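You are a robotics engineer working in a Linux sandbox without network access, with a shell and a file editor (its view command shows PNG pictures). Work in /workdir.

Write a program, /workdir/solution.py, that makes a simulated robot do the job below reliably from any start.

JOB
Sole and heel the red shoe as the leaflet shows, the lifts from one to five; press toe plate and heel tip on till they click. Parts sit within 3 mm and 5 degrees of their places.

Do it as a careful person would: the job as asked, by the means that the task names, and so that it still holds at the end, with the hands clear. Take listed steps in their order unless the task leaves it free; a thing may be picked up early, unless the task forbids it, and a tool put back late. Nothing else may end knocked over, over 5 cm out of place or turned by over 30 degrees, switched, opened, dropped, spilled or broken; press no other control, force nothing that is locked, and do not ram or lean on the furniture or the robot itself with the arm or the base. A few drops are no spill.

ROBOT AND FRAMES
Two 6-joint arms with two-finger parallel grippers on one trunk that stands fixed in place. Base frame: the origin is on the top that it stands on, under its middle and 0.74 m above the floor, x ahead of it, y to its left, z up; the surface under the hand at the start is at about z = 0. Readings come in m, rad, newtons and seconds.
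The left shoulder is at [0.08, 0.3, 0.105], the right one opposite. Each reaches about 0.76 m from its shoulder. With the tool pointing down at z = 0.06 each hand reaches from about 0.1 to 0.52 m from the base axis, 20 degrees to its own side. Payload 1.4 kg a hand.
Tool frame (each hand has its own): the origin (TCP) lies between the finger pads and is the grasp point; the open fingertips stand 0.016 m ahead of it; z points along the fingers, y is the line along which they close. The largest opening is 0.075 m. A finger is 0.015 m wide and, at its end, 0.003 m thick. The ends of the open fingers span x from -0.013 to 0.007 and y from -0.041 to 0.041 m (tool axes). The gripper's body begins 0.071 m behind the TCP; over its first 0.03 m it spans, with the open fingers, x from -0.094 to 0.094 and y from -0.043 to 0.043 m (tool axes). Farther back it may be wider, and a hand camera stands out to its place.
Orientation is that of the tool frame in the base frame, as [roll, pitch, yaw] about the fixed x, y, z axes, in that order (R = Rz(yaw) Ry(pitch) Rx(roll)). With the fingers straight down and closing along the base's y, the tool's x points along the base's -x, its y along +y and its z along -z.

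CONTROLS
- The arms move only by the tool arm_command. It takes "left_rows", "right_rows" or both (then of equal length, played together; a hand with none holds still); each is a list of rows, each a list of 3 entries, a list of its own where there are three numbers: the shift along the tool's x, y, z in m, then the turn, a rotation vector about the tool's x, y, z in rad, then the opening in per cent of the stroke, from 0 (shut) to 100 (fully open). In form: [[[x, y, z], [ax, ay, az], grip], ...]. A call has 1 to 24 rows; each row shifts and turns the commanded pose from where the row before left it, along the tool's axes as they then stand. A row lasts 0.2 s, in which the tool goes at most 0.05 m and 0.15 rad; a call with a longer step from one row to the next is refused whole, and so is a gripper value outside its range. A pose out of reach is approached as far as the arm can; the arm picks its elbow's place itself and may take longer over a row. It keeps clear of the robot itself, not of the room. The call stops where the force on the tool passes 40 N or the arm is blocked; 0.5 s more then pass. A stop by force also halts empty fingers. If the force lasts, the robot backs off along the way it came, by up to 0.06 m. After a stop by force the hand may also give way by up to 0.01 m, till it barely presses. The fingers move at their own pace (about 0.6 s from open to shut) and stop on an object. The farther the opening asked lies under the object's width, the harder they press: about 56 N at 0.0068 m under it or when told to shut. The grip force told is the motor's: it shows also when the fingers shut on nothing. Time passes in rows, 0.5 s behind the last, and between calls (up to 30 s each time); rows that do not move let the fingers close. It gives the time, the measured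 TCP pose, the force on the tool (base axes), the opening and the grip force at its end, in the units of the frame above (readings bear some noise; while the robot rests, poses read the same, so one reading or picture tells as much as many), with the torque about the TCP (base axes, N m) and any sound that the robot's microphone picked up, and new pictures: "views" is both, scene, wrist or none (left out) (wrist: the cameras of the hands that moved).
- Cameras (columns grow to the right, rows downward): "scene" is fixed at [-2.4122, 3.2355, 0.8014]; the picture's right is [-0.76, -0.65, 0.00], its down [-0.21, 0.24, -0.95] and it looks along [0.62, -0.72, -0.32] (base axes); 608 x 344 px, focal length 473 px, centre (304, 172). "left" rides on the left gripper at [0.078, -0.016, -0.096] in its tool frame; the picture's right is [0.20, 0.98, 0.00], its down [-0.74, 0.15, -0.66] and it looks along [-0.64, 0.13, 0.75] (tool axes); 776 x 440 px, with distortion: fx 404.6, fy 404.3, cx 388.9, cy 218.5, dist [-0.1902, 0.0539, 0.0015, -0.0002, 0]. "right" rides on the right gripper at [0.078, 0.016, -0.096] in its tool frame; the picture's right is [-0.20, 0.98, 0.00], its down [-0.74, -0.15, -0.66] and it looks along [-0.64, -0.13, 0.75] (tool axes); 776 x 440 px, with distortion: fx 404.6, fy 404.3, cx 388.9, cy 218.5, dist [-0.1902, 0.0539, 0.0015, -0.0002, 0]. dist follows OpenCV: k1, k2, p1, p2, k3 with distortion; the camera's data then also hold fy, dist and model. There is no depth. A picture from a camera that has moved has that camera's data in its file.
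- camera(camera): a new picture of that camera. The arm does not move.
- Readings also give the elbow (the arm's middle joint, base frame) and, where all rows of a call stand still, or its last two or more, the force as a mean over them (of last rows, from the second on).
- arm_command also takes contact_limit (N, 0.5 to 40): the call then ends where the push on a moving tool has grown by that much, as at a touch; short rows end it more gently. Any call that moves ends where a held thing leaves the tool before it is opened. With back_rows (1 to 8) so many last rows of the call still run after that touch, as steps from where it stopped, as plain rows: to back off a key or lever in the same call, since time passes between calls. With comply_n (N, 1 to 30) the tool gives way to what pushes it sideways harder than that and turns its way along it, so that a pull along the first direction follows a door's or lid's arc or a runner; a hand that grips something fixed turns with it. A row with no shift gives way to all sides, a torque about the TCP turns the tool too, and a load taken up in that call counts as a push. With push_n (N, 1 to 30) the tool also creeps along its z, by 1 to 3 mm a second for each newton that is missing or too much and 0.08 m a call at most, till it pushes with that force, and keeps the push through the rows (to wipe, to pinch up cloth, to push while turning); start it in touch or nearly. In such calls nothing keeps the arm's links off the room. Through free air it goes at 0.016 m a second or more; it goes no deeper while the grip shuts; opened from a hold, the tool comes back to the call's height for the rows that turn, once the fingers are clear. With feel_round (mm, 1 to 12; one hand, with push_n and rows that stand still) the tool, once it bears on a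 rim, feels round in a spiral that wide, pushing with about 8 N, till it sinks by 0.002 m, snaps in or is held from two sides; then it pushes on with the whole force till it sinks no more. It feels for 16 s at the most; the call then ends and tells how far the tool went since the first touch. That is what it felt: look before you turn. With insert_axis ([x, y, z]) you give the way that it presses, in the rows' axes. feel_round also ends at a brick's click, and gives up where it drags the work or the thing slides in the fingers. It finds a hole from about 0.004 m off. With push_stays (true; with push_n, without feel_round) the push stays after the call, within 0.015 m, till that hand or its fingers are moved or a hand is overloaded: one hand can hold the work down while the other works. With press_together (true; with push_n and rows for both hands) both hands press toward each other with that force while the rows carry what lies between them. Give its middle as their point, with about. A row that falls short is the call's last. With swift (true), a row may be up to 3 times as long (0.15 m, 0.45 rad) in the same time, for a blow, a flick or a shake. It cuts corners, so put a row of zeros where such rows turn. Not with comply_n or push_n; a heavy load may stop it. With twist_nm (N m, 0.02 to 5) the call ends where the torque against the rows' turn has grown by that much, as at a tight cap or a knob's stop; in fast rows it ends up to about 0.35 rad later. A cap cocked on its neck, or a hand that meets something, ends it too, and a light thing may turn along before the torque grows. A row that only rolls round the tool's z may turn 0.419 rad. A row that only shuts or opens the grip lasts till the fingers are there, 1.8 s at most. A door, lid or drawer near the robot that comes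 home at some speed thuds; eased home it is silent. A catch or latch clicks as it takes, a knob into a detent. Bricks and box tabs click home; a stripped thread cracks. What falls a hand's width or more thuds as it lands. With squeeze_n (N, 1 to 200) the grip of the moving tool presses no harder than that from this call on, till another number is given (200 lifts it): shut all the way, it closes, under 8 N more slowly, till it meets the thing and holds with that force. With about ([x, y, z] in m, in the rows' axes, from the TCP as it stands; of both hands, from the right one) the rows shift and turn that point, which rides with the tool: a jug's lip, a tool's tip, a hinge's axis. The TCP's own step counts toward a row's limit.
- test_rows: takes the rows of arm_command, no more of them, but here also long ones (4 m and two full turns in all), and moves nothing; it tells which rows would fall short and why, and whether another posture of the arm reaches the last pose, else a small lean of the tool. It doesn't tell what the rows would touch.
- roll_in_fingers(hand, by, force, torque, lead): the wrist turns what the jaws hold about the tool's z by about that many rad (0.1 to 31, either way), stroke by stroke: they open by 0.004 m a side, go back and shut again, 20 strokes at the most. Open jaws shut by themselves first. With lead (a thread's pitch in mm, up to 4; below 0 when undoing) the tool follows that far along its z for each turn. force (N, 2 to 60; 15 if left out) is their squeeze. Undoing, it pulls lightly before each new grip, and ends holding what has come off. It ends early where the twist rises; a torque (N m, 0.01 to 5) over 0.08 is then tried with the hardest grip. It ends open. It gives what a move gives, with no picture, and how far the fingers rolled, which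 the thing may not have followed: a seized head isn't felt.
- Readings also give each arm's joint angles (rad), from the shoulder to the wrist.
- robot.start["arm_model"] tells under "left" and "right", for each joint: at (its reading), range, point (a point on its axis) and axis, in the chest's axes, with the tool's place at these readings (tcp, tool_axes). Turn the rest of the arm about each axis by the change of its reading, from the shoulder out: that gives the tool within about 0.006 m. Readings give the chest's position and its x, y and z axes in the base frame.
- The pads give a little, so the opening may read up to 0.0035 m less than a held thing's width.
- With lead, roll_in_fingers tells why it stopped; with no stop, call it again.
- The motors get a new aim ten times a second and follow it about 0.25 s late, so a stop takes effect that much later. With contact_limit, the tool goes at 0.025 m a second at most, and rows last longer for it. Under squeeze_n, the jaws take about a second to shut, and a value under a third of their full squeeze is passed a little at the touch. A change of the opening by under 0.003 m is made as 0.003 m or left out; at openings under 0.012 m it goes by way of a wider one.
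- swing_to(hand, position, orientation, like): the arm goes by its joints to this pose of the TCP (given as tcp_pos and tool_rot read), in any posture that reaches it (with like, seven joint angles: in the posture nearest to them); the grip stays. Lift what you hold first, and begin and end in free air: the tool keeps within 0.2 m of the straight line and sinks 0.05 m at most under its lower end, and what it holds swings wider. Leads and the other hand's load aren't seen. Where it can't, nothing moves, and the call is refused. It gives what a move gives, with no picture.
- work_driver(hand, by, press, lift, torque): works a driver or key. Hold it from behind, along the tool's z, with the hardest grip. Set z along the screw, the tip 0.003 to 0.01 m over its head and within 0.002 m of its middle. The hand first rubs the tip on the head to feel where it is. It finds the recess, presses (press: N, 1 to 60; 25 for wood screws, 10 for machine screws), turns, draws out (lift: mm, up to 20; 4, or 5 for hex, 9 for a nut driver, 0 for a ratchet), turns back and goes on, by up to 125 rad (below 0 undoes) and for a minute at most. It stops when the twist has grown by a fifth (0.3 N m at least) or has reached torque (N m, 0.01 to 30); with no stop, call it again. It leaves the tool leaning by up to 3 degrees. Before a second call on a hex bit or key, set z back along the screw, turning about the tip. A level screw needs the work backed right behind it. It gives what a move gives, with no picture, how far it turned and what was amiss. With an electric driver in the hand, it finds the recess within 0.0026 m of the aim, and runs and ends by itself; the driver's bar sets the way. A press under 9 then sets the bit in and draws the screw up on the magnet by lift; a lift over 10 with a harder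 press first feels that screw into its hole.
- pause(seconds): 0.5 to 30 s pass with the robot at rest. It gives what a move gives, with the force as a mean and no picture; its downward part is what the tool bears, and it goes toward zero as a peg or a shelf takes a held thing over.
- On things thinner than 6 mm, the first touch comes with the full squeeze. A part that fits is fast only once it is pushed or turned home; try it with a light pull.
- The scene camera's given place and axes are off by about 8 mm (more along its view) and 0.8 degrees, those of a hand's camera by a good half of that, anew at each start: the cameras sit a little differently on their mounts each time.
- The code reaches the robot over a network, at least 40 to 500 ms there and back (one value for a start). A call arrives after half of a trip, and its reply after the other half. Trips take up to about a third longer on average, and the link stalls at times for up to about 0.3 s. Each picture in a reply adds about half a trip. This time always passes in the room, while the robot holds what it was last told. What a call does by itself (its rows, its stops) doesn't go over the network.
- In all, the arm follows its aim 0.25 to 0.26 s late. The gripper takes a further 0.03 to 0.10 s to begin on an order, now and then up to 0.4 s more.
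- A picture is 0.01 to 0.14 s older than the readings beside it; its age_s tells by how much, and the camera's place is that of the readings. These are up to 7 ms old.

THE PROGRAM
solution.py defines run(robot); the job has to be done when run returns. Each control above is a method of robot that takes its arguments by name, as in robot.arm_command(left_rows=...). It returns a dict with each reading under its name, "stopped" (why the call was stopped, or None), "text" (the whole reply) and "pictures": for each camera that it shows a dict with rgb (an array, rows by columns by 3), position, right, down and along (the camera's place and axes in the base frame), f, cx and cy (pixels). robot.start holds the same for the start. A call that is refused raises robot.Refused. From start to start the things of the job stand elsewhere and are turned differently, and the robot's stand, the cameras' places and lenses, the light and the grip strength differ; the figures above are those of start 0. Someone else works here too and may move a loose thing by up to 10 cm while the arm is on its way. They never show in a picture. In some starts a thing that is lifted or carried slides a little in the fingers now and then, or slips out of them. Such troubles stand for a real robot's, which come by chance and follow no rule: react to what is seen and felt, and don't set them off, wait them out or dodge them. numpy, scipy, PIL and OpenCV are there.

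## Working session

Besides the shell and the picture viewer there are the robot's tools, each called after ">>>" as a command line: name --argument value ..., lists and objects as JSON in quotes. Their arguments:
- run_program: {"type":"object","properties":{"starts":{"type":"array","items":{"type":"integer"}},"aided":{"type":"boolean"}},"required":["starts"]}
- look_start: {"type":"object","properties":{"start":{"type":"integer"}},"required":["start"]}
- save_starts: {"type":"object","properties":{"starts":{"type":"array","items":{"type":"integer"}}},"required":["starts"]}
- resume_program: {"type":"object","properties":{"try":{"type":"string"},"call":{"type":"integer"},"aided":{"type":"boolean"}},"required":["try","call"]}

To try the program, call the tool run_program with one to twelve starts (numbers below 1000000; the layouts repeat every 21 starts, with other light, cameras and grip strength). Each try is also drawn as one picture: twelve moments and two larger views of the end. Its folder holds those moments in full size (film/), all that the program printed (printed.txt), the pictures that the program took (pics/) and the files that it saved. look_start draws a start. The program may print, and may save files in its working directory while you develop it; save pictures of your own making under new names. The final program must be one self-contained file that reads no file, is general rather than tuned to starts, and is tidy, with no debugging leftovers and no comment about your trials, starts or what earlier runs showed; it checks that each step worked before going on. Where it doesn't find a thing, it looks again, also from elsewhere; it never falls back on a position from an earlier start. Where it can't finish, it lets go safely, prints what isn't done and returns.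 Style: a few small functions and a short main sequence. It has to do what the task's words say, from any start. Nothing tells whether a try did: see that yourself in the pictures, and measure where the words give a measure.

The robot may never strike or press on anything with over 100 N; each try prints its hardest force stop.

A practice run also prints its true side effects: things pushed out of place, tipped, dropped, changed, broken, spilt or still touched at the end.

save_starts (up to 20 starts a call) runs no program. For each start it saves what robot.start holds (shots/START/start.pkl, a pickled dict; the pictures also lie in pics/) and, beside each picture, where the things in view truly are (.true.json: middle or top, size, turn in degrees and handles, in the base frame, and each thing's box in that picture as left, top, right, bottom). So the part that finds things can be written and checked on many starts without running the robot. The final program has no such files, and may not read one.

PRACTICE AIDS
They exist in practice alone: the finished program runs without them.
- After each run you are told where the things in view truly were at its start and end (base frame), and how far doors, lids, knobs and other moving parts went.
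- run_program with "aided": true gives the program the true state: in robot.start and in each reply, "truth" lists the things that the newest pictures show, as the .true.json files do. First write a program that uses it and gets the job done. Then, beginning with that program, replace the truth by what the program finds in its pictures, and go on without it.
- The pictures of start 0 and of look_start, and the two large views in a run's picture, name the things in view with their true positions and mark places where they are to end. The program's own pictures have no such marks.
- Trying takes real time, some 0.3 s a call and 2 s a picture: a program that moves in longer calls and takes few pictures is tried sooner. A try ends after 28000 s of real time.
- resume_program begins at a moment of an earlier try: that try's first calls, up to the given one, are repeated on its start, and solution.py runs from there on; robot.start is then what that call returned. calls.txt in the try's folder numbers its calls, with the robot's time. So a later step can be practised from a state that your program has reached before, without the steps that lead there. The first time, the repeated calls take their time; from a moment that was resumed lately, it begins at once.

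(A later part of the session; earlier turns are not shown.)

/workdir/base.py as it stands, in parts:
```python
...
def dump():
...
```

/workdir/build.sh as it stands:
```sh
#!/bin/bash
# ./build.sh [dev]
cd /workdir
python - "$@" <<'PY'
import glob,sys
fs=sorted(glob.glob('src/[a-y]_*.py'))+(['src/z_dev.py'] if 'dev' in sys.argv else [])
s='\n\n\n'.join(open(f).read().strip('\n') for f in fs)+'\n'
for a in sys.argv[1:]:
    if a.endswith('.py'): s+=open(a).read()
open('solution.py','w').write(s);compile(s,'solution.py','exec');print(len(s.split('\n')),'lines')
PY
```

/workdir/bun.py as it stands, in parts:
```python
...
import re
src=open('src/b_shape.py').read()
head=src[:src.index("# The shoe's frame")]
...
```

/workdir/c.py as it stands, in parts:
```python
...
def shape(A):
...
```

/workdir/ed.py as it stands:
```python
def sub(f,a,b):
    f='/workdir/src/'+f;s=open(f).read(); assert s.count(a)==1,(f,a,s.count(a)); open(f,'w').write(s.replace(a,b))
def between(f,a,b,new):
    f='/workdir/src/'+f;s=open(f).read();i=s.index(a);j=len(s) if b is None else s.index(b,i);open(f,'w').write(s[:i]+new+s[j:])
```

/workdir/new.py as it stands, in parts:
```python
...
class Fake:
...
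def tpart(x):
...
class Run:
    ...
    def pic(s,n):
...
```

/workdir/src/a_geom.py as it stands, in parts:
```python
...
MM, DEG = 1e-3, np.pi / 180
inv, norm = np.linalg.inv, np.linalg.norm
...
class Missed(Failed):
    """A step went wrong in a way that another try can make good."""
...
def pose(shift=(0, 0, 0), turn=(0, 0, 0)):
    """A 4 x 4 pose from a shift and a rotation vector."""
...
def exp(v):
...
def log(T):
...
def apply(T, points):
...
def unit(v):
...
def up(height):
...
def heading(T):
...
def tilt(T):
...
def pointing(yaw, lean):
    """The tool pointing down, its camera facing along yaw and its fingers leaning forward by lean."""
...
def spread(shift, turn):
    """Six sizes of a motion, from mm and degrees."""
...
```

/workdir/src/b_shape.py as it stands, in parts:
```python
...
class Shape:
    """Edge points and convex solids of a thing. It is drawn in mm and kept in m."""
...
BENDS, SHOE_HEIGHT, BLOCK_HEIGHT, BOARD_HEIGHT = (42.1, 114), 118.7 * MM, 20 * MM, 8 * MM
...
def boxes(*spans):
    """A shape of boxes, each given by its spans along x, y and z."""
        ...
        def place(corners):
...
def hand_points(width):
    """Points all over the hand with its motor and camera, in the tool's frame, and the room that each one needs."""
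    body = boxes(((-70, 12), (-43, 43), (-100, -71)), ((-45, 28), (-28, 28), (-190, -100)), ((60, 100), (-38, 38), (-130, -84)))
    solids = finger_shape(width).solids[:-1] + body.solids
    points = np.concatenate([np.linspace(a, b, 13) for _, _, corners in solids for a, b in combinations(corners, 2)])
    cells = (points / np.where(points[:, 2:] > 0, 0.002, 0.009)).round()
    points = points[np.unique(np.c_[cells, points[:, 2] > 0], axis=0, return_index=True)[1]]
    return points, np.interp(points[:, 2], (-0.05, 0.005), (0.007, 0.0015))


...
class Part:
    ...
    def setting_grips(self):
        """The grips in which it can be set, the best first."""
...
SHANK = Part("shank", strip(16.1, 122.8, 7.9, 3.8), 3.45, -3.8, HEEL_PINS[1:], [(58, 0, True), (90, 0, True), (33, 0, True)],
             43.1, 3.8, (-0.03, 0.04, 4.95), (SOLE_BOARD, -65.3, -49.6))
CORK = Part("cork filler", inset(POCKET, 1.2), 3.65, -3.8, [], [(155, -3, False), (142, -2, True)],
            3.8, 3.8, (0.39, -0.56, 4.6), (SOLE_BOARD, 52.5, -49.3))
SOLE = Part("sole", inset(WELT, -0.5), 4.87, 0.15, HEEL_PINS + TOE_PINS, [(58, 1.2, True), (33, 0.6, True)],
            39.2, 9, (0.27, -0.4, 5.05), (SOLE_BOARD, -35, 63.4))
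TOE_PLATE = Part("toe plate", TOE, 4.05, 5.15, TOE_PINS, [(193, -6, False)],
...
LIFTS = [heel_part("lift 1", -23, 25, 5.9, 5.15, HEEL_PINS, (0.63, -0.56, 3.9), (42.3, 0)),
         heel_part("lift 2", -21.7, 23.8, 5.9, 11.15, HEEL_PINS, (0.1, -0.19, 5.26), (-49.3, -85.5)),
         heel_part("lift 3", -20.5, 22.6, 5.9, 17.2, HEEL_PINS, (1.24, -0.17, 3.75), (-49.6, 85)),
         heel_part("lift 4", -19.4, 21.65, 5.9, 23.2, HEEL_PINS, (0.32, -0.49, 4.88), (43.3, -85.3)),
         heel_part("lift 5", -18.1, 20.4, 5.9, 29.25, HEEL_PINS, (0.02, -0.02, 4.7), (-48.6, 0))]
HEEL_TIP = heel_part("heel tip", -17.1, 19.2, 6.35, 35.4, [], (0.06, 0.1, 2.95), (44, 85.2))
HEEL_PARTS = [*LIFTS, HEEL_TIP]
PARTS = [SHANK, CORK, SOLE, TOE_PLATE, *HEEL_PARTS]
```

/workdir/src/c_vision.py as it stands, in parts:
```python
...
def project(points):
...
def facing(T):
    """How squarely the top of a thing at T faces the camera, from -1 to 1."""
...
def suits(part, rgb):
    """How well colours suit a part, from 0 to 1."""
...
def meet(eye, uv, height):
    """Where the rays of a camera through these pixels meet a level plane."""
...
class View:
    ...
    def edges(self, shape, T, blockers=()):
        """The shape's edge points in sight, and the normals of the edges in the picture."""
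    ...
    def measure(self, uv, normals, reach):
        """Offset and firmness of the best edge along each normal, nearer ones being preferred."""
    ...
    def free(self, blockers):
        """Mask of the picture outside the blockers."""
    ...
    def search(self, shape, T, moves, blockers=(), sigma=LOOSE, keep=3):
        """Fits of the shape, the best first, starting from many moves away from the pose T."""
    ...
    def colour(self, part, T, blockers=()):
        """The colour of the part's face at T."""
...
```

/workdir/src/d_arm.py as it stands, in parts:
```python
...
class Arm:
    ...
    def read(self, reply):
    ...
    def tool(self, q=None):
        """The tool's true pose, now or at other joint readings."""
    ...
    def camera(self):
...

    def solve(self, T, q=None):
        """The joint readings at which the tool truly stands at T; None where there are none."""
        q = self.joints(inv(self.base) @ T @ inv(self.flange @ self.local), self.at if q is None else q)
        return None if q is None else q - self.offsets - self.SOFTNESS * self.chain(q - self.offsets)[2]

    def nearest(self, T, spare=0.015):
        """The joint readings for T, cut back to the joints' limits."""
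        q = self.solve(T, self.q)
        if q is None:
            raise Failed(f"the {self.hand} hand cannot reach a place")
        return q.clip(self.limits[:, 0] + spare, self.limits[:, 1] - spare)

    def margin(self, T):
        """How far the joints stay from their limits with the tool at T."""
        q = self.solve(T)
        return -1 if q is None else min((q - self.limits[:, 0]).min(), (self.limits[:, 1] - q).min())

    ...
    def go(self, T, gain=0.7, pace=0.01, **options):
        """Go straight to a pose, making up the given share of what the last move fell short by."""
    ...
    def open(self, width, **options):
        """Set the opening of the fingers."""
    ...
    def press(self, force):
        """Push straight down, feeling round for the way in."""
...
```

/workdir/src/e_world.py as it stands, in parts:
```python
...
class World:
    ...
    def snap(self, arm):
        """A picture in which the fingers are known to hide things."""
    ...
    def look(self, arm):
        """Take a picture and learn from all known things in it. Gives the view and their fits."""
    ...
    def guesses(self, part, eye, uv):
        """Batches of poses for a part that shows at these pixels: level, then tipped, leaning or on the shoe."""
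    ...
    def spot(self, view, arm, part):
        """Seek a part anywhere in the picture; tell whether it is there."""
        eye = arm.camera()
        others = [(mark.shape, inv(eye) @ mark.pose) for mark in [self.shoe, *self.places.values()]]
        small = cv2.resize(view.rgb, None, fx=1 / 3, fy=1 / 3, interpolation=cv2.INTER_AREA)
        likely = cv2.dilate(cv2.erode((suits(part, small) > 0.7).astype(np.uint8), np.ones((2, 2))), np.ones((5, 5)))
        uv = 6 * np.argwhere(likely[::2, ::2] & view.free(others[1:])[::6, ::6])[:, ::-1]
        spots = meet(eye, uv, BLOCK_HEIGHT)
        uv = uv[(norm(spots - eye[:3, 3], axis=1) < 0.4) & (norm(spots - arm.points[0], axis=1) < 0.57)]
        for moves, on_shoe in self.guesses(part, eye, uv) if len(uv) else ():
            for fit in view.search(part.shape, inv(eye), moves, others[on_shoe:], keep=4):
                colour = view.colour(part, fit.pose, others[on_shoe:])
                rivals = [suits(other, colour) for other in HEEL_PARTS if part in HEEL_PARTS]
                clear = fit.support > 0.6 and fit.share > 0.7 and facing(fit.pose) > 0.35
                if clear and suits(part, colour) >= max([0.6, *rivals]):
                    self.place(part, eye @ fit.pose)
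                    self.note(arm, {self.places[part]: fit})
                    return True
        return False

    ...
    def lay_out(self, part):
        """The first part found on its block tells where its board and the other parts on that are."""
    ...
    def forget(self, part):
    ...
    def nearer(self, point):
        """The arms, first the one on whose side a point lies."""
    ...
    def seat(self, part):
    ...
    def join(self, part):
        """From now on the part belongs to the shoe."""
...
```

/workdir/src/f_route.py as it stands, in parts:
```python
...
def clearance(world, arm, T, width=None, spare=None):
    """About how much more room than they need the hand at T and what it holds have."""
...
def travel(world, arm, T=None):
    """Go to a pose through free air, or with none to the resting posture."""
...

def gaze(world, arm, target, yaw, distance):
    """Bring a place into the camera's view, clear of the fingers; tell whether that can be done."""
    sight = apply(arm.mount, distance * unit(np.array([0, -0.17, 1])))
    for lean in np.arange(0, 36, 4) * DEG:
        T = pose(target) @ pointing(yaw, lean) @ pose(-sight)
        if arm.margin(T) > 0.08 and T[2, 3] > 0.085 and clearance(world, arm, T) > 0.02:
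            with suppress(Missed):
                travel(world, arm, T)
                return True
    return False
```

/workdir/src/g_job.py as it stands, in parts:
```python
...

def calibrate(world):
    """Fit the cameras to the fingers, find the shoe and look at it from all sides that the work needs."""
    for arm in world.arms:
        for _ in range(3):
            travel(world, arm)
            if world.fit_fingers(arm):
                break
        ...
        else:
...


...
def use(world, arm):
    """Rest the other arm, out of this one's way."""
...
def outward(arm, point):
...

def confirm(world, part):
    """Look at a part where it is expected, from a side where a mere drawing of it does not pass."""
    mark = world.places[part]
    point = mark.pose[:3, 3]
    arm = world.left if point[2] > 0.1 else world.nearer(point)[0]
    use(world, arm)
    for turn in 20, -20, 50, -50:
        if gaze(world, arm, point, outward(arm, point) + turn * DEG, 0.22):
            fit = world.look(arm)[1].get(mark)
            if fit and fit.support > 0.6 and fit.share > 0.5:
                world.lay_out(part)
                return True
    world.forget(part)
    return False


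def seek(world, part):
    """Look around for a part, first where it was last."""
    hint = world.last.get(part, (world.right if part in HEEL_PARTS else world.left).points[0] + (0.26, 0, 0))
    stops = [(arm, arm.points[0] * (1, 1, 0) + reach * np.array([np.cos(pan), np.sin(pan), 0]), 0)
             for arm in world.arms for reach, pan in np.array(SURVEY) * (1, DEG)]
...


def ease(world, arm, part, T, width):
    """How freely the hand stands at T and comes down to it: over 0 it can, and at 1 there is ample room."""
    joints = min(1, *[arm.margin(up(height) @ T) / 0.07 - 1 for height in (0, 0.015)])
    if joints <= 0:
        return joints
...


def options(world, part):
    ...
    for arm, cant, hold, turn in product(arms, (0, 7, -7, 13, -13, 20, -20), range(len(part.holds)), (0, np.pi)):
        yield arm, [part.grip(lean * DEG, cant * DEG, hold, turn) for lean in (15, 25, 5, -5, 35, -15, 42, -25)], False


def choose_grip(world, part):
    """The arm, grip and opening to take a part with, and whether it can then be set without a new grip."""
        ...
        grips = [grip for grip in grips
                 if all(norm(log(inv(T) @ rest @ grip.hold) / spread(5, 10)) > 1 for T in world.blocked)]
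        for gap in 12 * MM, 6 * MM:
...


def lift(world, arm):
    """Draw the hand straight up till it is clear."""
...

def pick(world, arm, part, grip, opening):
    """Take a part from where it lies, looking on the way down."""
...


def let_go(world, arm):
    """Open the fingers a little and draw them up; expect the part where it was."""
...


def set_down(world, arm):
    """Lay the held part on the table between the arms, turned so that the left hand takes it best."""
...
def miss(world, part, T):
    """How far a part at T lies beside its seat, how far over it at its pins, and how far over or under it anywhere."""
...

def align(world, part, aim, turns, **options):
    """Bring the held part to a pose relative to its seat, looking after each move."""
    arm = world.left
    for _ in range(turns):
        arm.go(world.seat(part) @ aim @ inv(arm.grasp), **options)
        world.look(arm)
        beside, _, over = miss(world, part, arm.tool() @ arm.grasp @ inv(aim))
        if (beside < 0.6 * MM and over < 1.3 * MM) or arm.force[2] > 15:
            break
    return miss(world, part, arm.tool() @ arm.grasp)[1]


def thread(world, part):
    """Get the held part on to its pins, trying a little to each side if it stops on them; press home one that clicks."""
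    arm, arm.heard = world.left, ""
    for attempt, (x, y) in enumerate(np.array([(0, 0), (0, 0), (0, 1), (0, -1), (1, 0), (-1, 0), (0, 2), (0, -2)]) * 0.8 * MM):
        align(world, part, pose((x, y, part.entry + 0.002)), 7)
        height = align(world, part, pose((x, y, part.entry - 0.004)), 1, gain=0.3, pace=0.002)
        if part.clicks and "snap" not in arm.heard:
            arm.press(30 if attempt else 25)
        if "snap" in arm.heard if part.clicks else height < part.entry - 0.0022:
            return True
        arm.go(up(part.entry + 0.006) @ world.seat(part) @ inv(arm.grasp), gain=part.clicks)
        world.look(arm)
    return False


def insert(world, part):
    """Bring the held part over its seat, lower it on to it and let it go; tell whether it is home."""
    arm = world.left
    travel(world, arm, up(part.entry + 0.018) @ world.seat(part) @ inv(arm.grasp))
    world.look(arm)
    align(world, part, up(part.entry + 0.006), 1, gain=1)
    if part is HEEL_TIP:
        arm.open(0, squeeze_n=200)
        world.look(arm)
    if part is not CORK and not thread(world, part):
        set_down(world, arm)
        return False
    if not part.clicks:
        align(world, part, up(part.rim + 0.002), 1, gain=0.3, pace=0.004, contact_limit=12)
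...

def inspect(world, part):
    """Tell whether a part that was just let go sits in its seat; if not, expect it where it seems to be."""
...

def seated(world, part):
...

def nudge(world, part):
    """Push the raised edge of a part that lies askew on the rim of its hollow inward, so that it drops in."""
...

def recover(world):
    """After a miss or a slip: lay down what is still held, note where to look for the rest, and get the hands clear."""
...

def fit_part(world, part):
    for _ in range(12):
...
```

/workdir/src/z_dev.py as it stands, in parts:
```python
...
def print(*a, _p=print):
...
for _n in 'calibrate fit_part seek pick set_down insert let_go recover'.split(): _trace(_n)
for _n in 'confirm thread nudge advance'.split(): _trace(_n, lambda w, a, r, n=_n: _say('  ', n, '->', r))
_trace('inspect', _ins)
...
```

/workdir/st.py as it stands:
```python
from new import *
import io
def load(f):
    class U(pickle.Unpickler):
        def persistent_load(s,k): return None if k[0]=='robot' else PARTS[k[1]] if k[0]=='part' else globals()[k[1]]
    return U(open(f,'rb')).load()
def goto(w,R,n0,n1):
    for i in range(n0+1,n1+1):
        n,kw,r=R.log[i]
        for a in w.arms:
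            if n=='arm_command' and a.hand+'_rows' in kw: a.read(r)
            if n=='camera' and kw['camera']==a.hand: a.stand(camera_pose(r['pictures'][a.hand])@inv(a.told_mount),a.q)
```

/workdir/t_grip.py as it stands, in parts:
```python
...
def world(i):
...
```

View /workdir/tmp/m.png

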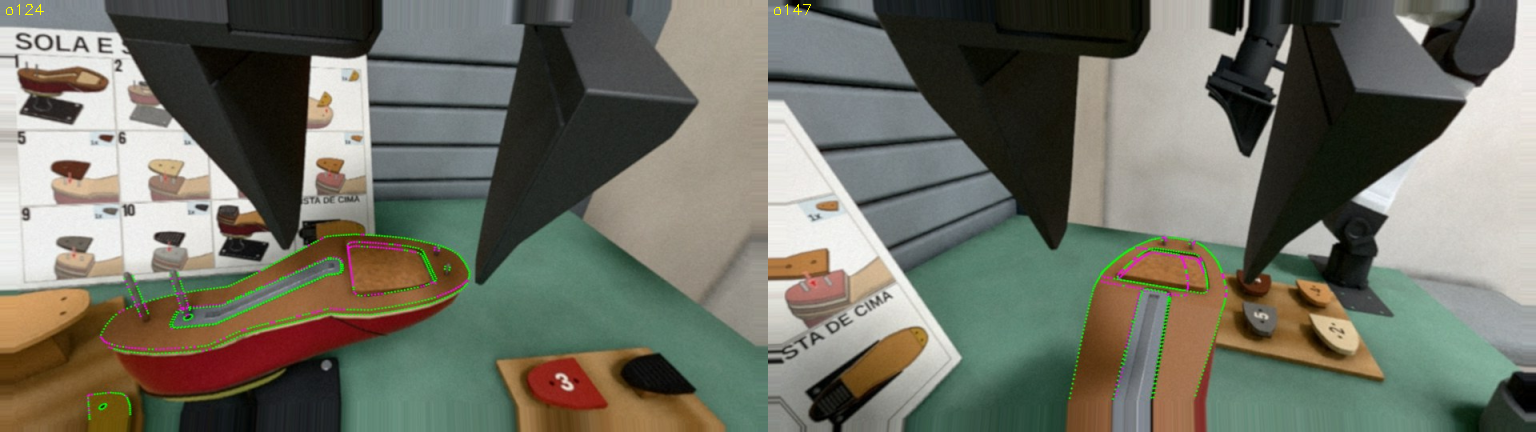

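```bash
cd /workdir; cat > t_spot.py <<'E'
from st import *
import re
def stats(view,part,T,B):
    sh=part.shape;top=Shape();k=~sh.walls.any(1)
    top.points,top.tangents,top.walls,top.radii,top.owners=sh.points[k],sh.tangents[k],sh.walls[k],sh.radii[k],sh.owners[k];top.solids=[]
    p,n=view.edges(top,T,B)
    if len(p)<8: return 0,0
    d,f=view.measure(project(apply(T,p)),n,2);s=f*np.exp(-(d/1.2)**2)
    m=len(s)//6;w=np.convolve(np.r_[s,s[:m]],np.ones(m)/m,'valid')
    return s.mean(),w.min()
out=[]
for run in sys.argv[2:]:
    R=Run(run);txt=open(R.dir+'/log.txt').read().split('\n')
    ns=[int(re.match(r'\[(\d+)',b).group(1)) for a,b in zip(txt,txt[1:]) if ' look ' in b and (re.search(r'\] (confirm|seek) ',a))]
    fs=sorted(glob.glob(R.dir+'/state_*'),key=lambda f:int(f.split('_')[-2] if 'fit_part' not in f else f.split('_')[-3]))
    num=lambda f:int(re.search(r'state_(\d+)',f).group(1))
    for n in ns[::2]:
        f=min([f for f in fs if num(f)>=n] or fs[-1:],key=num);w=load(f);hand=R.log[n][1]['camera'];a=getattr(w,hand)
        a.robot=Fake(None);a.robot.next={'pictures':{hand:R.pic(n)}}
        k=max(i for i in range(n) if R.log[i][0]=='arm_command' and hand+'_rows' in R.log[i][1]);a.read(R.log[k][2]);a.local=np.eye(4)
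        view=w.snap(a);eye=a.camera();truth={tpart(x):x for x in R.log[n][2]['truth'] if tpart(x)}
        w.places={};others=[(w.shoe.shape,inv(eye)@w.shoe.pose)]
        for part in PARTS:
            w.last={part:0};t=time.time()
            small = cv2.resize(view.rgb, None, fx=1 / 3, fy=1 / 3, interpolation=cv2.INTER_AREA)
            likely = cv2.dilate(cv2.erode((suits(part, small) > 0.7).astype(np.uint8), np.ones((2, 2))), np.ones((5, 5)))
            uv = 6 * np.argwhere(likely[::2, ::2] & view.free(others[1:])[::6, ::6])[:, ::-1]
            spots = meet(eye, uv, BLOCK_HEIGHT)
            uv = uv[(norm(spots - eye[:3, 3], axis=1) < 0.4) & (norm(spots - a.points[0], axis=1) < 0.57)]
            for kind,(moves,on) in enumerate(w.guesses(part,eye,uv) if len(uv) else ()):
                for fit in view.search(part.shape,inv(eye),moves,others[on:],keep=4):
                    if fit.support<.5 or fit.share<.6: continue
                    T=eye@fit.pose;m=apply(T,(part.shape.points.min(0)+part.shape.points.max(0))/2);x=truth.get(part)
                    true=bool(x) and norm(m-x['centre'])<.016 and abs((heading(T)/DEG-x['yaw']+180)%360-180)<8 and abs(tilt(T)/DEG-x['tilt'])<8
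                    near=[p.name for p,y in truth.items() if norm(m-y['centre'])<.03]
                    col=view.colour(part,fit.pose,others[on:])
                    out.append(dict(run=run,n=n,part=part.name,kind=kind,true=true,near=near,sup=fit.support,share=fit.share,facing=facing(fit.pose),st=stats(view,part,fit.pose,others[on:]),suit=suits(part,col),rival=max(suits(o,col) for o in HEEL_PARTS),T=T,C=fit.pose,col=col))
        print(run,n,len(out),flush=True)
pickle.dump(out,open(sys.argv[1],'wb'))
E
export OMP_NUM_THREADS=1; (timeout 560 python t_spot.py tmp/sp1.pkl 019_start14 018_start14 > tmp/sp1.log 2>&1 &) ; timeout 560 python t_spot.py tmp/sp2.pkl 019_start13 019_start2 | tail -3; sleep 20; tail -3 tmp/sp1.log
```

```text
019_start2 269 654
019_start2 295 693
019_start2 323 726
019_start14 557 498
019_start14 626 531
018_start14 28 592
```

```bash
cd /workdir; sleep 60; cat > t_spot2.py <<'E'
from new import *
o=sum([pickle.load(open(f,'rb')) for f in sys.argv[1:]],[])
best={}
for x in o:
    k=(x['run'],x['n'],x['part'],x['true'],x['kind'] if not x['true'] else 0)
    if x['share']>.7 and x['facing']>.35 and x['suit']>.6 and (k not in best or x['sup']>best[k]['sup']): best[k]=x
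B=list(best.values())
for p in PARTS:
    print(p.name)
    T=[x for x in B if x['part']==p.name and x['true']]
    print('   true ',' '.join(f"{x['sup']:.2f}/{x['st'][0]:.2f}/{x['st'][1]:.2f}" for x in sorted(T,key=lambda x:x['sup'])[:12]),len(T))
    F=[x for x in B if x['part']==p.name and not x['true'] and (p not in HEEL_PARTS or x['suit']>=x['rival'])]
    for x in sorted(F,key=lambda x:-x['sup'])[:6]: print(f"   false {x['sup']:.2f}/{x['st'][0]:.2f}/{x['st'][1]:.2f} k{x['kind']} suit {x['suit']:.2f} fac {x['facing']:.2f} sh {x['share']:.1f}",x['run'],x['n'],x['near'],(x['T'][:3,3]/MM).round(),round(tilt(x['T'])/DEG))
E
tail -1 tmp/sp1.log; python t_spot2.py tmp/sp1.pkl tmp/sp2.pkl
```

```text
018_start14 195 810
shank
   true  0.60/0.85/0.65 0.76/0.76/0.40 0.91/0.91/0.84 0.91/0.94/0.87 0.92/0.93/0.84 5
   false 0.77/0.80/0.25 k0 suit 0.76 fac 0.43 sh 0.8 018_start14 195 [] [506. 255.   4.] 2
   false 0.75/0.82/0.29 k0 suit 0.99 fac 0.55 sh 1.1 019_start2 85 [] [504. 239.  11.] 2
   false 0.73/0.73/0.18 k0 suit 0.95 fac 0.53 sh 1.0 019_start13 89 [] [551. 164.   9.] 2
   false 0.73/0.72/0.36 k1 suit 1.00 fac 0.80 sh 1.4 019_start14 28 ['shank'] [259. 434.  15.] 4
   false 0.72/0.72/0.37 k0 suit 1.00 fac 0.79 sh 1.4 018_start14 28 ['shank'] [261. 435.  14.] 4
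   false 0.72/0.71/0.16 k1 suit 0.94 fac 0.52 sh 1.0 019_start13 89 [] [550. 164.   9.] 7
cork filler
   true  0.66/0.80/0.55 0.69/0.81/0.52 0.71/0.78/0.54 0.74/0.84/0.49 0.74/0.87/0.71 0.75/0.86/0.68 0.79/0.91/0.80 0.79/0.91/0.81 0.80/0.85/0.66 0.80/0.84/0.65 0.80/0.92/0.79 0.81/0.91/0.79 17
   false 0.74/0.73/0.13 k0 suit 0.72 fac 0.50 sh 0.8 019_start2 85 [] [534. 238.   3.] 2
   false 0.72/0.67/0.03 k0 suit 1.00 fac 0.59 sh 1.4 019_start2 210 ['cork filler'] [235.  85.  10.] 2
   false 0.72/0.66/0.08 k1 suit 0.99 fac 0.59 sh 1.4 019_start2 144 ['cork filler'] [234.  84.  11.] 2
   false 0.71/0.80/0.42 k0 suit 1.00 fac 0.80 sh 1.3 019_start2 295 ['cork filler'] [221.  95.  12.] 2
   false 0.70/0.65/0.02 k1 suit 0.99 fac 0.57 sh 1.4 019_start2 111 ['cork filler'] [234.  82.  11.] 2
   false 0.69/0.85/0.60 k0 suit 0.99 fac 0.61 sh 1.4 019_start2 111 ['cork filler'] [236.  74.  16.] 1
sole
   true  0.81/0.79/0.64 0.85/0.83/0.71 0.89/0.89/0.76 0.90/0.89/0.80 0.91/0.91/0.82 5
   false 0.63/0.69/0.12 k1 suit 0.99 fac 0.62 sh 0.9 018_start14 69 ['sole'] [370. 429.  29.] 5
   false 0.60/0.69/0.34 k1 suit 0.98 fac 0.66 sh 1.0 019_start14 67 ['sole'] [379. 434.  22.] 6
   false 0.59/0.52/0.02 k0 suit 1.00 fac 0.58 sh 0.9 019_start13 89 ['sole'] [383. 452.  14.] 3
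   false 0.56/0.64/0.39 k1 suit 0.99 fac 0.65 sh 0.9 019_start13 89 ['sole'] [367. 442.  27.] 10
toe plate
   true  0.66/0.72/0.43 0.69/0.71/0.33 0.70/0.68/0.24 0.74/0.78/0.64 0.76/0.77/0.34 0.77/0.79/0.37 0.80/0.81/0.47 0.86/0.85/0.66 8
   false 0.76/0.79/0.52 k0 suit 1.00 fac 0.54 sh 1.4 019_start2 219 ['toe plate'] [266. 331.  11.] 3
   false 0.55/0.51/0.16 k0 suit 1.00 fac 0.86 sh 1.3 019_start13 28 ['toe plate'] [347. 262.   3.] 5
lift 1
   true  0.87/0.86/0.56 0.88/0.88/0.65 0.91/0.90/0.73 3
   false 0.54/0.49/0.00 k0 suit 0.65 fac 0.41 sh 0.8 019_start2 295 ['lift 2'] [390. -79.   3.] 3
lift 2
   true  0.83/0.83/0.56 0.88/0.87/0.44 0.88/0.88/0.58 0.88/0.88/0.66 0.88/0.88/0.66 0.95/0.97/0.93 0.95/0.94/0.83 7
   false 0.84/0.84/0.61 k0 suit 1.00 fac 0.50 sh 0.8 019_start2 219 ['lift 2'] [384. -99.  11.] 3
lift 3
   true  0.86/0.86/0.70 0.94/0.93/0.85 2
   false 0.91/0.92/0.84 k0 suit 1.00 fac 0.73 sh 0.8 019_start13 141 ['lift 3'] [ 298. -103.   23.] 1
lift 4
   true  0.85/0.85/0.56 0.95/0.96/0.88 0.95/0.96/0.86 0.95/0.96/0.89 0.96/0.96/0.88 0.97/0.97/0.95 6
   false 0.59/0.60/0.00 k0 suit 0.99 fac 0.55 sh 0.7 019_start2 26 [] [393. 480.  29.] 3
   false 0.56/0.66/0.11 k0 suit 1.00 fac 0.85 sh 1.3 019_start14 493 ['lift 4'] [200. 115.  12.] 3
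lift 5
   true  0.73/0.76/0.48 0.93/0.93/0.83 2
   false 0.61/0.70/0.18 k0 suit 1.00 fac 0.86 sh 1.3 019_start14 557 ['lift 5'] [201. 116.  10.] 3
   false 0.50/0.51/0.01 k0 suit 0.99 fac 0.50 sh 1.1 019_start2 26 [] [508. 376.  24.] 2
heel tip
   true  0.74/0.66/0.09 0.75/0.67/0.12 0.75/0.67/0.06 0.77/0.70/0.19 0.87/0.83/0.54 5
   false 0.74/0.87/0.66 k0 suit 1.00 fac 0.87 sh 1.4 019_start14 626 ['heel tip'] [204. 115.  11.] 4
   false 0.68/0.81/0.29 k1 suit 1.00 fac 0.85 sh 1.4 019_start14 626 ['heel tip'] [203. 115.  13.] 5
   false 0.68/0.83/0.22 k0 suit 0.99 fac 0.69 sh 1.4 019_start2 176 ['heel tip'] [ 509. -202.   26.] 6
   false 0.65/0.81/0.15 k0 suit 0.99 fac 0.69 sh 1.4 019_start2 144 ['heel tip'] [ 507. -202.   28.] 5
   false 0.51/0.67/0.19 k0 suit 1.00 fac 0.64 sh 1.4 019_start2 111 [] [ 549. -215.    1.] 4
```

```bash
cd /workdir; python - <<'E'
from ed import *
sub('b_shape.py','''    body = boxes(((-70, 12), (-43, 43), (-100, -71)), ((-45, 28), (-28, 28), (-190, -100)), ((60, 100), (-38, 38), (-130, -84)))''',
'''    body = boxes(((-94, 12), (-45, 45), (-100, -62)), ((-45, 28), (-28, 28), (-190, -100)), ((60, 100), (-38, 38), (-130, -84)))''')
sub('b_shape.py','(0.007, 0.0015))','(0.006, 0.0015))')
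sub('b_shape.py','39.2, 9, (0.27','39.2, 8, (0.27')
between('d_arm.py','    def nearest','    def margin','''    def nearest(self, T, spare=0.015):
        """The joint readings for T, cut back to the joints' limits."""
        for seed in self.q, self.at:
            q = self.solve(T, seed)
            if q is not None:
                return q.clip(self.limits[:, 0] + spare, self.limits[:, 1] - spare)
        raise Missed(f"The {self.hand} hand cannot reach a place.")

''')
sub('d_arm.py','''    def solve(self, T, q=None):''','''    def solve(self, T, q):''')
sub('d_arm.py',''', self.at if q is None else q)''',''', q)''')
sub('d_arm.py','''        q = self.solve(T)
''','''        q = self.solve(T, self.at)
''')
between('f_route.py','def gaze',None,'''def gaze(world, arm, target, yaw, distance):
    """Bring a place into the camera's view, clear of the fingers; tell whether that can be done."""
    for farther, lean in product((0, 0.03, 0.06), np.arange(0, 36, 4) * DEG):
        sight = apply(arm.mount, (distance + farther) * unit(np.array([0, -0.17, 1])))
        T = pose(target) @ pointing(yaw, lean) @ pose(-sight)
        if arm.margin(T) > 0.08 and T[2, 3] > 0.075 and clearance(world, arm, T) > 0.012:
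            try:
                travel(world, arm, T)
            except Missed:
                return False
            return True
    return False
''')
sub('e_world.py','clear = fit.support > 0.6 and','clear = fit.support > 0.65 and')
between('g_job.py','def confirm','def seek','''def confirm(world, part):
    """Look at a part where it is expected, from a side where a mere drawing of it does not pass."""
    mark = world.places[part]
    point = mark.pose[:3, 3]
    arm, yaw, distance = world.left, heading(world.shoe.pose) + 60 * DEG, 0.17
    if point[2] < 0.1:
        arm = world.nearer(point)[0]
        yaw, distance = outward(arm, point), 0.21
    use(world, arm)
    for turn in 20, -20, 50, -50:
        if gaze(world, arm, point, yaw + turn * DEG, distance):
            fit = world.look(arm)[1].get(mark)
            if fit and fit.support > 0.6 and fit.share > 0.5:
                world.lay_out(part)
                return True
    world.forget(part)
    return False


''')
sub('g_job.py','''    joints = min(1, *[arm.margin(up(height) @ T) / 0.07 - 1 for height in (0, 0.015)])
''','''    joints = min(1, *[(arm.margin(up(height) @ T) + give) / 0.07 - 1 for height, give in [(0, 0), (0.015, 0), (0.045, 0.3)]])
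''')
sub('g_job.py','(15, 25, 5, -5, 35, -15, 42, -25)','(15, 25, 5, -5, -15, 35, -25)')
sub('g_job.py','''                 if all(norm(log(inv(T) @ rest @ grip.hold) / spread(5, 10)) > 1 for T in world.blocked)]''',
'''                 if all(norm(log(inv(T) @ rest @ grip.pose) / spread(8, 9)) > 1 for T in world.blocked)]''')
between('g_job.py','def pick','def let_go','''def approach(world, arm, part, grip, opening):
    """Bring the open fingers down round a part, looking on the way."""
    mark = world.places[part]
    wide = min(clearance(world, arm, up(h) @ mark.pose @ grip.pose, 0.075, part) for h in (0.015, 0.045)) > 0.004
    arm.open(0.075 if wide else opening)
    travel(world, arm, up(0.045) @ mark.pose @ grip.pose)
    for step, height in enumerate((0.015, 0.006, 0, 0, 0, 0, 0, 0)):
        if mark not in world.look(arm)[1]:
            world.forget(part)
            raise Missed(f"The {part.name} is not where it was.")
        T = mark.pose @ grip.pose
        if np.abs(log(inv(arm.tool()) @ T) / spread((1.2, 1.2, 0.6), 1.5)).max() < max(1, step - 4):
            return
        if step == 1:
            arm.open(opening)
        if not arm.go(up(height) @ T, gain=0.7 if step else 1, contact_limit=12) and arm.tool()[2, 3] > T[2, 3] + 2.5 * MM:
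            break
    world.blocked.append(T)
    raise Missed(f"Something is in the hand's way at the {part.name}.")


def pick(world, arm, part, grip, opening):
    """Take a part from where it lies."""
    use(world, arm)
    approach(world, arm, part, grip, opening)
    arm.open(0, squeeze_n=10 if part is HEEL_TIP else 200)
    if abs(arm.width - grip.width) > 5 * MM:
        world.blocked.append(arm.tool())
        raise Missed(f"The fingers missed the {part.name}.")
    grasp = inv(arm.tool()) @ world.places.pop(part).pose
    arm.held, arm.span = part, grip.width
    arm.grasp = arm.anchor = pose((0, -(grasp @ grip.hold)[1, 3], 0)) @ grasp
    lift(world, arm)
    world.look(arm)


''')
between('g_job.py','def align','def inspect','''def align(world, part, aim, turns, **options):
    """Bring the held part to a pose relative to its seat, looking after each move; tell how it misses the seat."""
    arm = world.left
    for _ in range(turns):
        arm.go(world.seat(part) @ aim @ inv(arm.grasp), **options)
        world.look(arm)
        beside, _, over = miss(world, part, arm.tool() @ arm.grasp @ inv(aim))
        if (beside < 0.6 * MM and over < 1.3 * MM) or arm.force[2] > 15:
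            break
    return miss(world, part, arm.tool() @ arm.grasp)


def thread(world, part):
    """Get the held part on to its pins, trying a little to each side if it stops on them; press home one that clicks."""
    arm, arm.heard = world.left, ""
    for attempt, (x, y) in enumerate(np.array([(0, 0), (0, 0), (0, 1), (0, -1), (1, 0), (-1, 0), (0, 2), (0, -2)]) * 0.8 * MM):
        align(world, part, pose((x, y, part.entry + 0.002)), 7)
        _, height, _ = align(world, part, pose((x, y, part.entry - 0.004)), 1, gain=0.3, pace=0.002)
        if part.clicks and "snap" not in arm.heard:
            arm.press(30 if attempt else 25)
        if "snap" in arm.heard if part.clicks else height < part.entry - 0.0022:
            return True
        align(world, part, up(part.entry + 0.006), 1, gain=part.clicks)
    return False


def lower(world, part):
    """Lower the held part the rest of the way; raise it and try again while it is seen to stop on a rim."""
    for attempt in range(5):
        align(world, part, up(part.rim + 0.002), 1, gain=0.3, pace=0.004, contact_limit=12)
        if part not in LIFTS:
            align(world, part, up(part.rim + 0.002), 3, contact_limit=12)
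        beside, _, over = align(world, part, up(part.rim / 4), 1, gain=0.3, pace=0.002)
        if part in LIFTS or over < 0.75 * part.rim or beside < (0.7 + 0.1 * attempt) * MM:
            return


def insert(world, part):
    """Bring the held part over its seat, lower it on to it and let it go; tell whether it is home."""
    arm = world.left
    travel(world, arm, up(part.entry + 0.018) @ world.seat(part) @ inv(arm.grasp))
    world.look(arm)
    align(world, part, up(part.entry + 0.006), 1, gain=1)
    if part is HEEL_TIP:
        arm.open(0, squeeze_n=200)
        world.look(arm)
    if part is not CORK and not thread(world, part):
        set_down(world, arm)
        return False
    if not part.clicks:
        lower(world, part)
    let_go(world, arm)
    return inspect(world, part) or part.clicks or nudge(world, part)


''')
between('g_job.py','def nudge','def recover','''def push_edge(world, part):
    """With shut fingers, push the edge of a part that stands out over the rim of its hollow inward."""
    arm, edge = world.left, part.shape.walls.any(1) & (np.abs(part.shape.points[:, 0]) < 0.04)
    points, sides = part.shape.points[edge], part.shape.walls[edge]
    off = apply(inv(world.seat(part)) @ world.places[part].pose, points) - points
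    k = np.argmax((off * sides).sum(1) + off[:, 2] / 2)
    rim = world.seat(part) @ pose(points[k] + (0, 0, part.rim))
    grip = max(part.setting_grips(), key=lambda grip: min(arm.margin(up(0.02) @ rim @ grip.pose), 0.1))
    tip = np.abs(sides[k] @ grip.hold[:3, :2]) @ (5.5 * MM, 2.8 * MM)
    arm.open(0)
    travel(world, arm, rim @ pose((tip + 0.009) * sides[k] + (0, 0, 0.025)) @ grip.pose)
    for out, height in (0.009, 0.006), (0.009, 0), (0.009, 0), (0.004, 0), (0.001, 0), (-0.002, 0):
        world.look(arm)
        arm.go(rim @ pose((tip + out) * sides[k] + (0, 0, height)) @ grip.pose, pace=0.002, contact_limit=12)
    lift(world, arm)
    arm.open(0.075)
    travel(world, arm, up(0.02) @ world.seat(part) @ grip.pose)


def nudge(world, part):
    """Work a part that lies askew on the rim of its hollow into it; tell whether it is home."""
    for _ in range(3 if part in (SHANK, CORK) else 0):
        beside, _, over = miss(world, part, world.places[part].pose)
        if max(beside, over) > 7 * MM:
            break
        push_edge(world, part)
        if inspect(world, part):
            return True
    return False


def locate(world, part):
    if not (part in world.places and confirm(world, part)):
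        seek(world, part)


def advance(world, part):
    """Find the part and take the next step with it; tell whether it is home."""
    locate(world, part)
    if (seated(world, part) and not part.clicks) or nudge(world, part):
        return True
    arm, grip, opening, direct = choose_grip(world, part)
    pick(world, arm, part, grip, opening)
    if direct:
        return insert(world, part)
    set_down(world, arm)
    return False


''')
sub('g_job.py','''        calibrate(world)
        for part''','''        calibrate(world)
        locate(world, LIFTS[0])
        for part''')
sub('z_dev.py',"'confirm thread nudge advance'","'confirm thread lower push_edge advance'")
E
./build.sh dev;  OMP_NUM_THREADS=1 python t_grip.py | cut -c1-250
```

```text
1496 lines
0 shk:lD 21 g12 e1.0 | cor:lD 15 g12 e1.0 | soe:lD 21 g12 e1.0 | toe:lD 21 g12 e1.0 | li1:r  15 g12 e1.0 | li2:r  15 g12 e1.0 | li3:r  15 g12 e1.0 | li4:r  15 g12 e1.0 | li5:r  15 g12 e1.0 | hep:r  15 g12 e1.0 1
1 shk:lD 21 g12 e1.0 | cor:lD 15 g12 e1.0 | soe:lD 21 g12 e1.0 | toe:l  17 g12 e1.0 | li1:r  15 g12 e1.0 | li2:r  15 g12 e1.0 | li3:r  15 g12 e1.0 | li4:r  15 g12 e1.0 | li5:r  15 g12 e1.0 | hep:r  15 g12 e1.0 2
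2 shk:lD 15 g12 e1.0 | cor:lD 15 g12 e1.0 | soe:lD 12 g12 e1.0 | toe:lD 21 g12 e1.0 | li1:r  15 g12 e1.0 | li2:r  15 g12 e1.0 | li3:r  25 g12 e1.0 | li4:r  15 g12 e1.0 | li5:r  15 g12 e1.0 | hep:r  15 g12 e1.0 1
3 shk:lD 15 g12 e1.0 | cor:lD 15 g12 e1.0 | soe:lD 15 g12 e1.0 | toe:lD 21 g12 e1.0 | li1:r  15 g12 e1.0 | li2:r  15 g12 e1.0 | li3:r  15 g12 e1.0 | li4:r  15 g12 e1.0 | li5:r  15 g12 e1.0 | hep:r  15 g12 e1.0 1
4 shk:lD 21 g12 e1.0 | cor:lD 15 g12 e1.0 | soe:lD 15 g12 e1.0 | toe:lD 21 g12 e1.0 | li1:r  15 g12 e1.0 | li2:r  15 g12 e1.0 | li3:r  15 g12 e1.0 | li4:r  15 g12 e1.0 | li5:r  15 g12 e1.0 | hep:r  15 g12 e1.0 1
5 shk:lD 21 g12 e1.0 | cor:lD 15 g12 e1.0 | soe:lD 21 g12 e1.0 | toe:lD 21 g12 e1.0 | li1:r  15 g12 e1.0 | li2:r  15 g12 e1.0 | li3:r  15 g12 e1.0 | li4:r  15 g12 e1.0 | li5:r  15 g12 e1.0 | hep:r  15 g12 e1.0 1
6 shk:lD 21 g12 e1.0 | cor:lD 15 g12 e1.0 | soe:lD 21 g12 e1.0 | toe:lD 28 g12 e1.0 | li1:r  15 g12 e1.0 | li2:r  15 g12 e1.0 | li3:r  35 g12 e1.0 | li4:r  15 g12 e1.0 | li5:r  15 g12 e1.0 | hep:r  15 g12 e1.0 2
7 shk:lD 21 g12 e1.0 | cor:lD 15 g12 e1.0 | soe:lD 15 g12 e1.0 | toe:lD 21 g12 e1.0 | li1:r  15 g12 e1.0 | li2:r  15 g12 e1.0 | li3:r  35 g12 e1.0 | li4:r  15 g12 e1.0 | li5:r  15 g12 e1.0 | hep:r  15 g12 e1.0 2
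8 shk:lD 15 g12 e1.0 | cor:lD 15 g12 e1.0 | soe:lD 12 g12 e0.6 | toe:lD 21 g12 e1.0 | li1:r  15 g12 e1.0 | li2:r  15 g12 e1.0 | li3:r  15 g12 e1.0 | li4:r  15 g12 e1.0 | li5:r  15 g12 e1.0 | hep:r  15 g12 e1.0 1
9 shk:lD 15 g12 e1.0 | cor:lD 15 g12 e1.0 | soe:lD 12 g12 e0.6 | toe:lD 21 g12 e1.0 | li1:r  15 g12 e1.0 | li2:r  15 g12 e1.0 | li3:r  15 g12 e1.0 | li4:r  15 g12 e1.0 | li5:r  15 g12 e1.0 | hep:r  15 g12 e1.0 1
10 shk:lD 21 g12 e1.0 | cor:lD 15 g12 e1.0 | soe:lD 21 g12 e1.0 | toe:lD 21 g12 e1.0 | li1:r  15 g12 e1.0 | li2:r  15 g12 e1.0 | li3:r  15 g12 e1.0 | li4:r  15 g12 e1.0 | li5:r  15 g12 e1.0 | hep:r  15 g12 e1.0 1
11 shk:lD 21 g12 e1.0 | cor:lD 15 g12 e1.0 | soe:lD 21 g12 e1.0 | toe:lD 21 g12 e1.0 | li1:r  15 g12 e1.0 | li2:r  15 g12 e1.0 | li3:r  15 g12 e1.0 | li4:r  15 g12 e1.0 | li5:r  15 g12 e1.0 | hep:r  15 g12 e1.0 1
12 shk:lD 15 g12 e1.0 | cor:lD 15 g12 e1.0 | soe:lD 15 g12 e1.0 | toe:lD 21 g12 e1.0 | li1:r  15 g12 e1.0 | li2:r  15 g12 e1.0 | li3:r  15 g12 e1.0 | li4:r  15 g12 e1.0 | li5:r  15 g12 e1.0 | hep:r  15 g12 e1.0 1
13 shk:lD 21 g12 e1.0 | cor:lD 15 g12 e1.0 | soe:lD 21 g12 e1.0 | toe:l  17 g12 e1.0 | li1:r  15 g12 e1.0 | li2:r  15 g12 e1.0 | li3:r  15 g12 e1.0 | li4:r  15 g12 e1.0 | li5:r  15 g12 e1.0 | hep:r  15 g12 e1.0 2
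14 shk:lD 21 g12 e1.0 | cor:lD 15 g12 e1.0 | soe:lD 21 g12 e1.0 | toe:l  20 g12 e1.0 | li1:r  15 g12 e1.0 | li2:r  15 g12 e1.0 | li3:r  15 g12 e1.0 | li4:r  15 g12 e1.0 | li5:r  15 g12 e1.0 | hep:r  15 g12 e1.0 3
15 shk:lD 21 g12 e1.0 | cor:lD 15 g12 e1.0 | soe:lD 21 g12 e1.0 | toe:lD 21 g12 e1.0 | li1:r  15 g12 e1.0 | li2:r  15 g12 e1.0 | li3:r  15 g12 e1.0 | li4:r  15 g12 e1.0 | li5:r   5 g12 e1.0 | hep:r  15 g12 e1.0 1
16 shk:lD 21 g12 e1.0 | cor:lD 15 g12 e1.0 | soe:lD 15 g12 e1.0 | toe:lD 21 g12 e1.0 | li1:r  15 g12 e1.0 | li2:r  15 g12 e1.0 | li3:r  15 g12 e1.0 | li4:r  15 g12 e1.0 | li5:r  15 g12 e1.0 | hep:r  15 g12 e1.0 1
17 shk:lD 15 g12 e1.0 | cor:lD 15 g12 e1.0 | soe:lD 15 g12 e1.0 | toe:lD 21 g12 e1.0 | li1:r  15 g12 e1.0 | li2:r  15 g12 e1.0 | li3:r  15 g12 e1.0 | li4:r  15 g12 e1.0 | li5:r  15 g12 e1.0 | hep:r  15 g12 e1.0 1
18 shk:lD 21 g12 e1.0 | cor:lD 15 g12 e1.0 | soe:lD 21 g12 e1.0 | toe:lD 28 g12 e1.0 | li1:r  15 g12 e1.0 | li2:r  15 g12 e1.0 | li3:r  25 g12 e1.0 | li4:r  15 g12 e1.0 | li5:r  15 g12 e1.0 | hep:r  15 g12 e1.0 1
19 shk:lD 21 g12 e1.0 | cor:lD 15 g12 e1.0 | soe:lD 21 g12 e1.0 | toe:lD 21 g12 e1.0 | li1:r  15 g12 e1.0 | li2:r  15 g12 e1.0 | li3:r  15 g12 e1.0 | li4:r  15 g12 e1.0 | li5:r  15 g12 e1.0 | hep:r  15 g12 e1.0 1
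```

```bash
cd /workdir; python - <<'E'
from ed import *
sub('g_job.py','''    arm.held, arm.span = part, grip.width
''','''    arm.held, arm.span, world.blocked = part, grip.width, []
''')
E
./build.sh dev
```

```text
1496 lines
```

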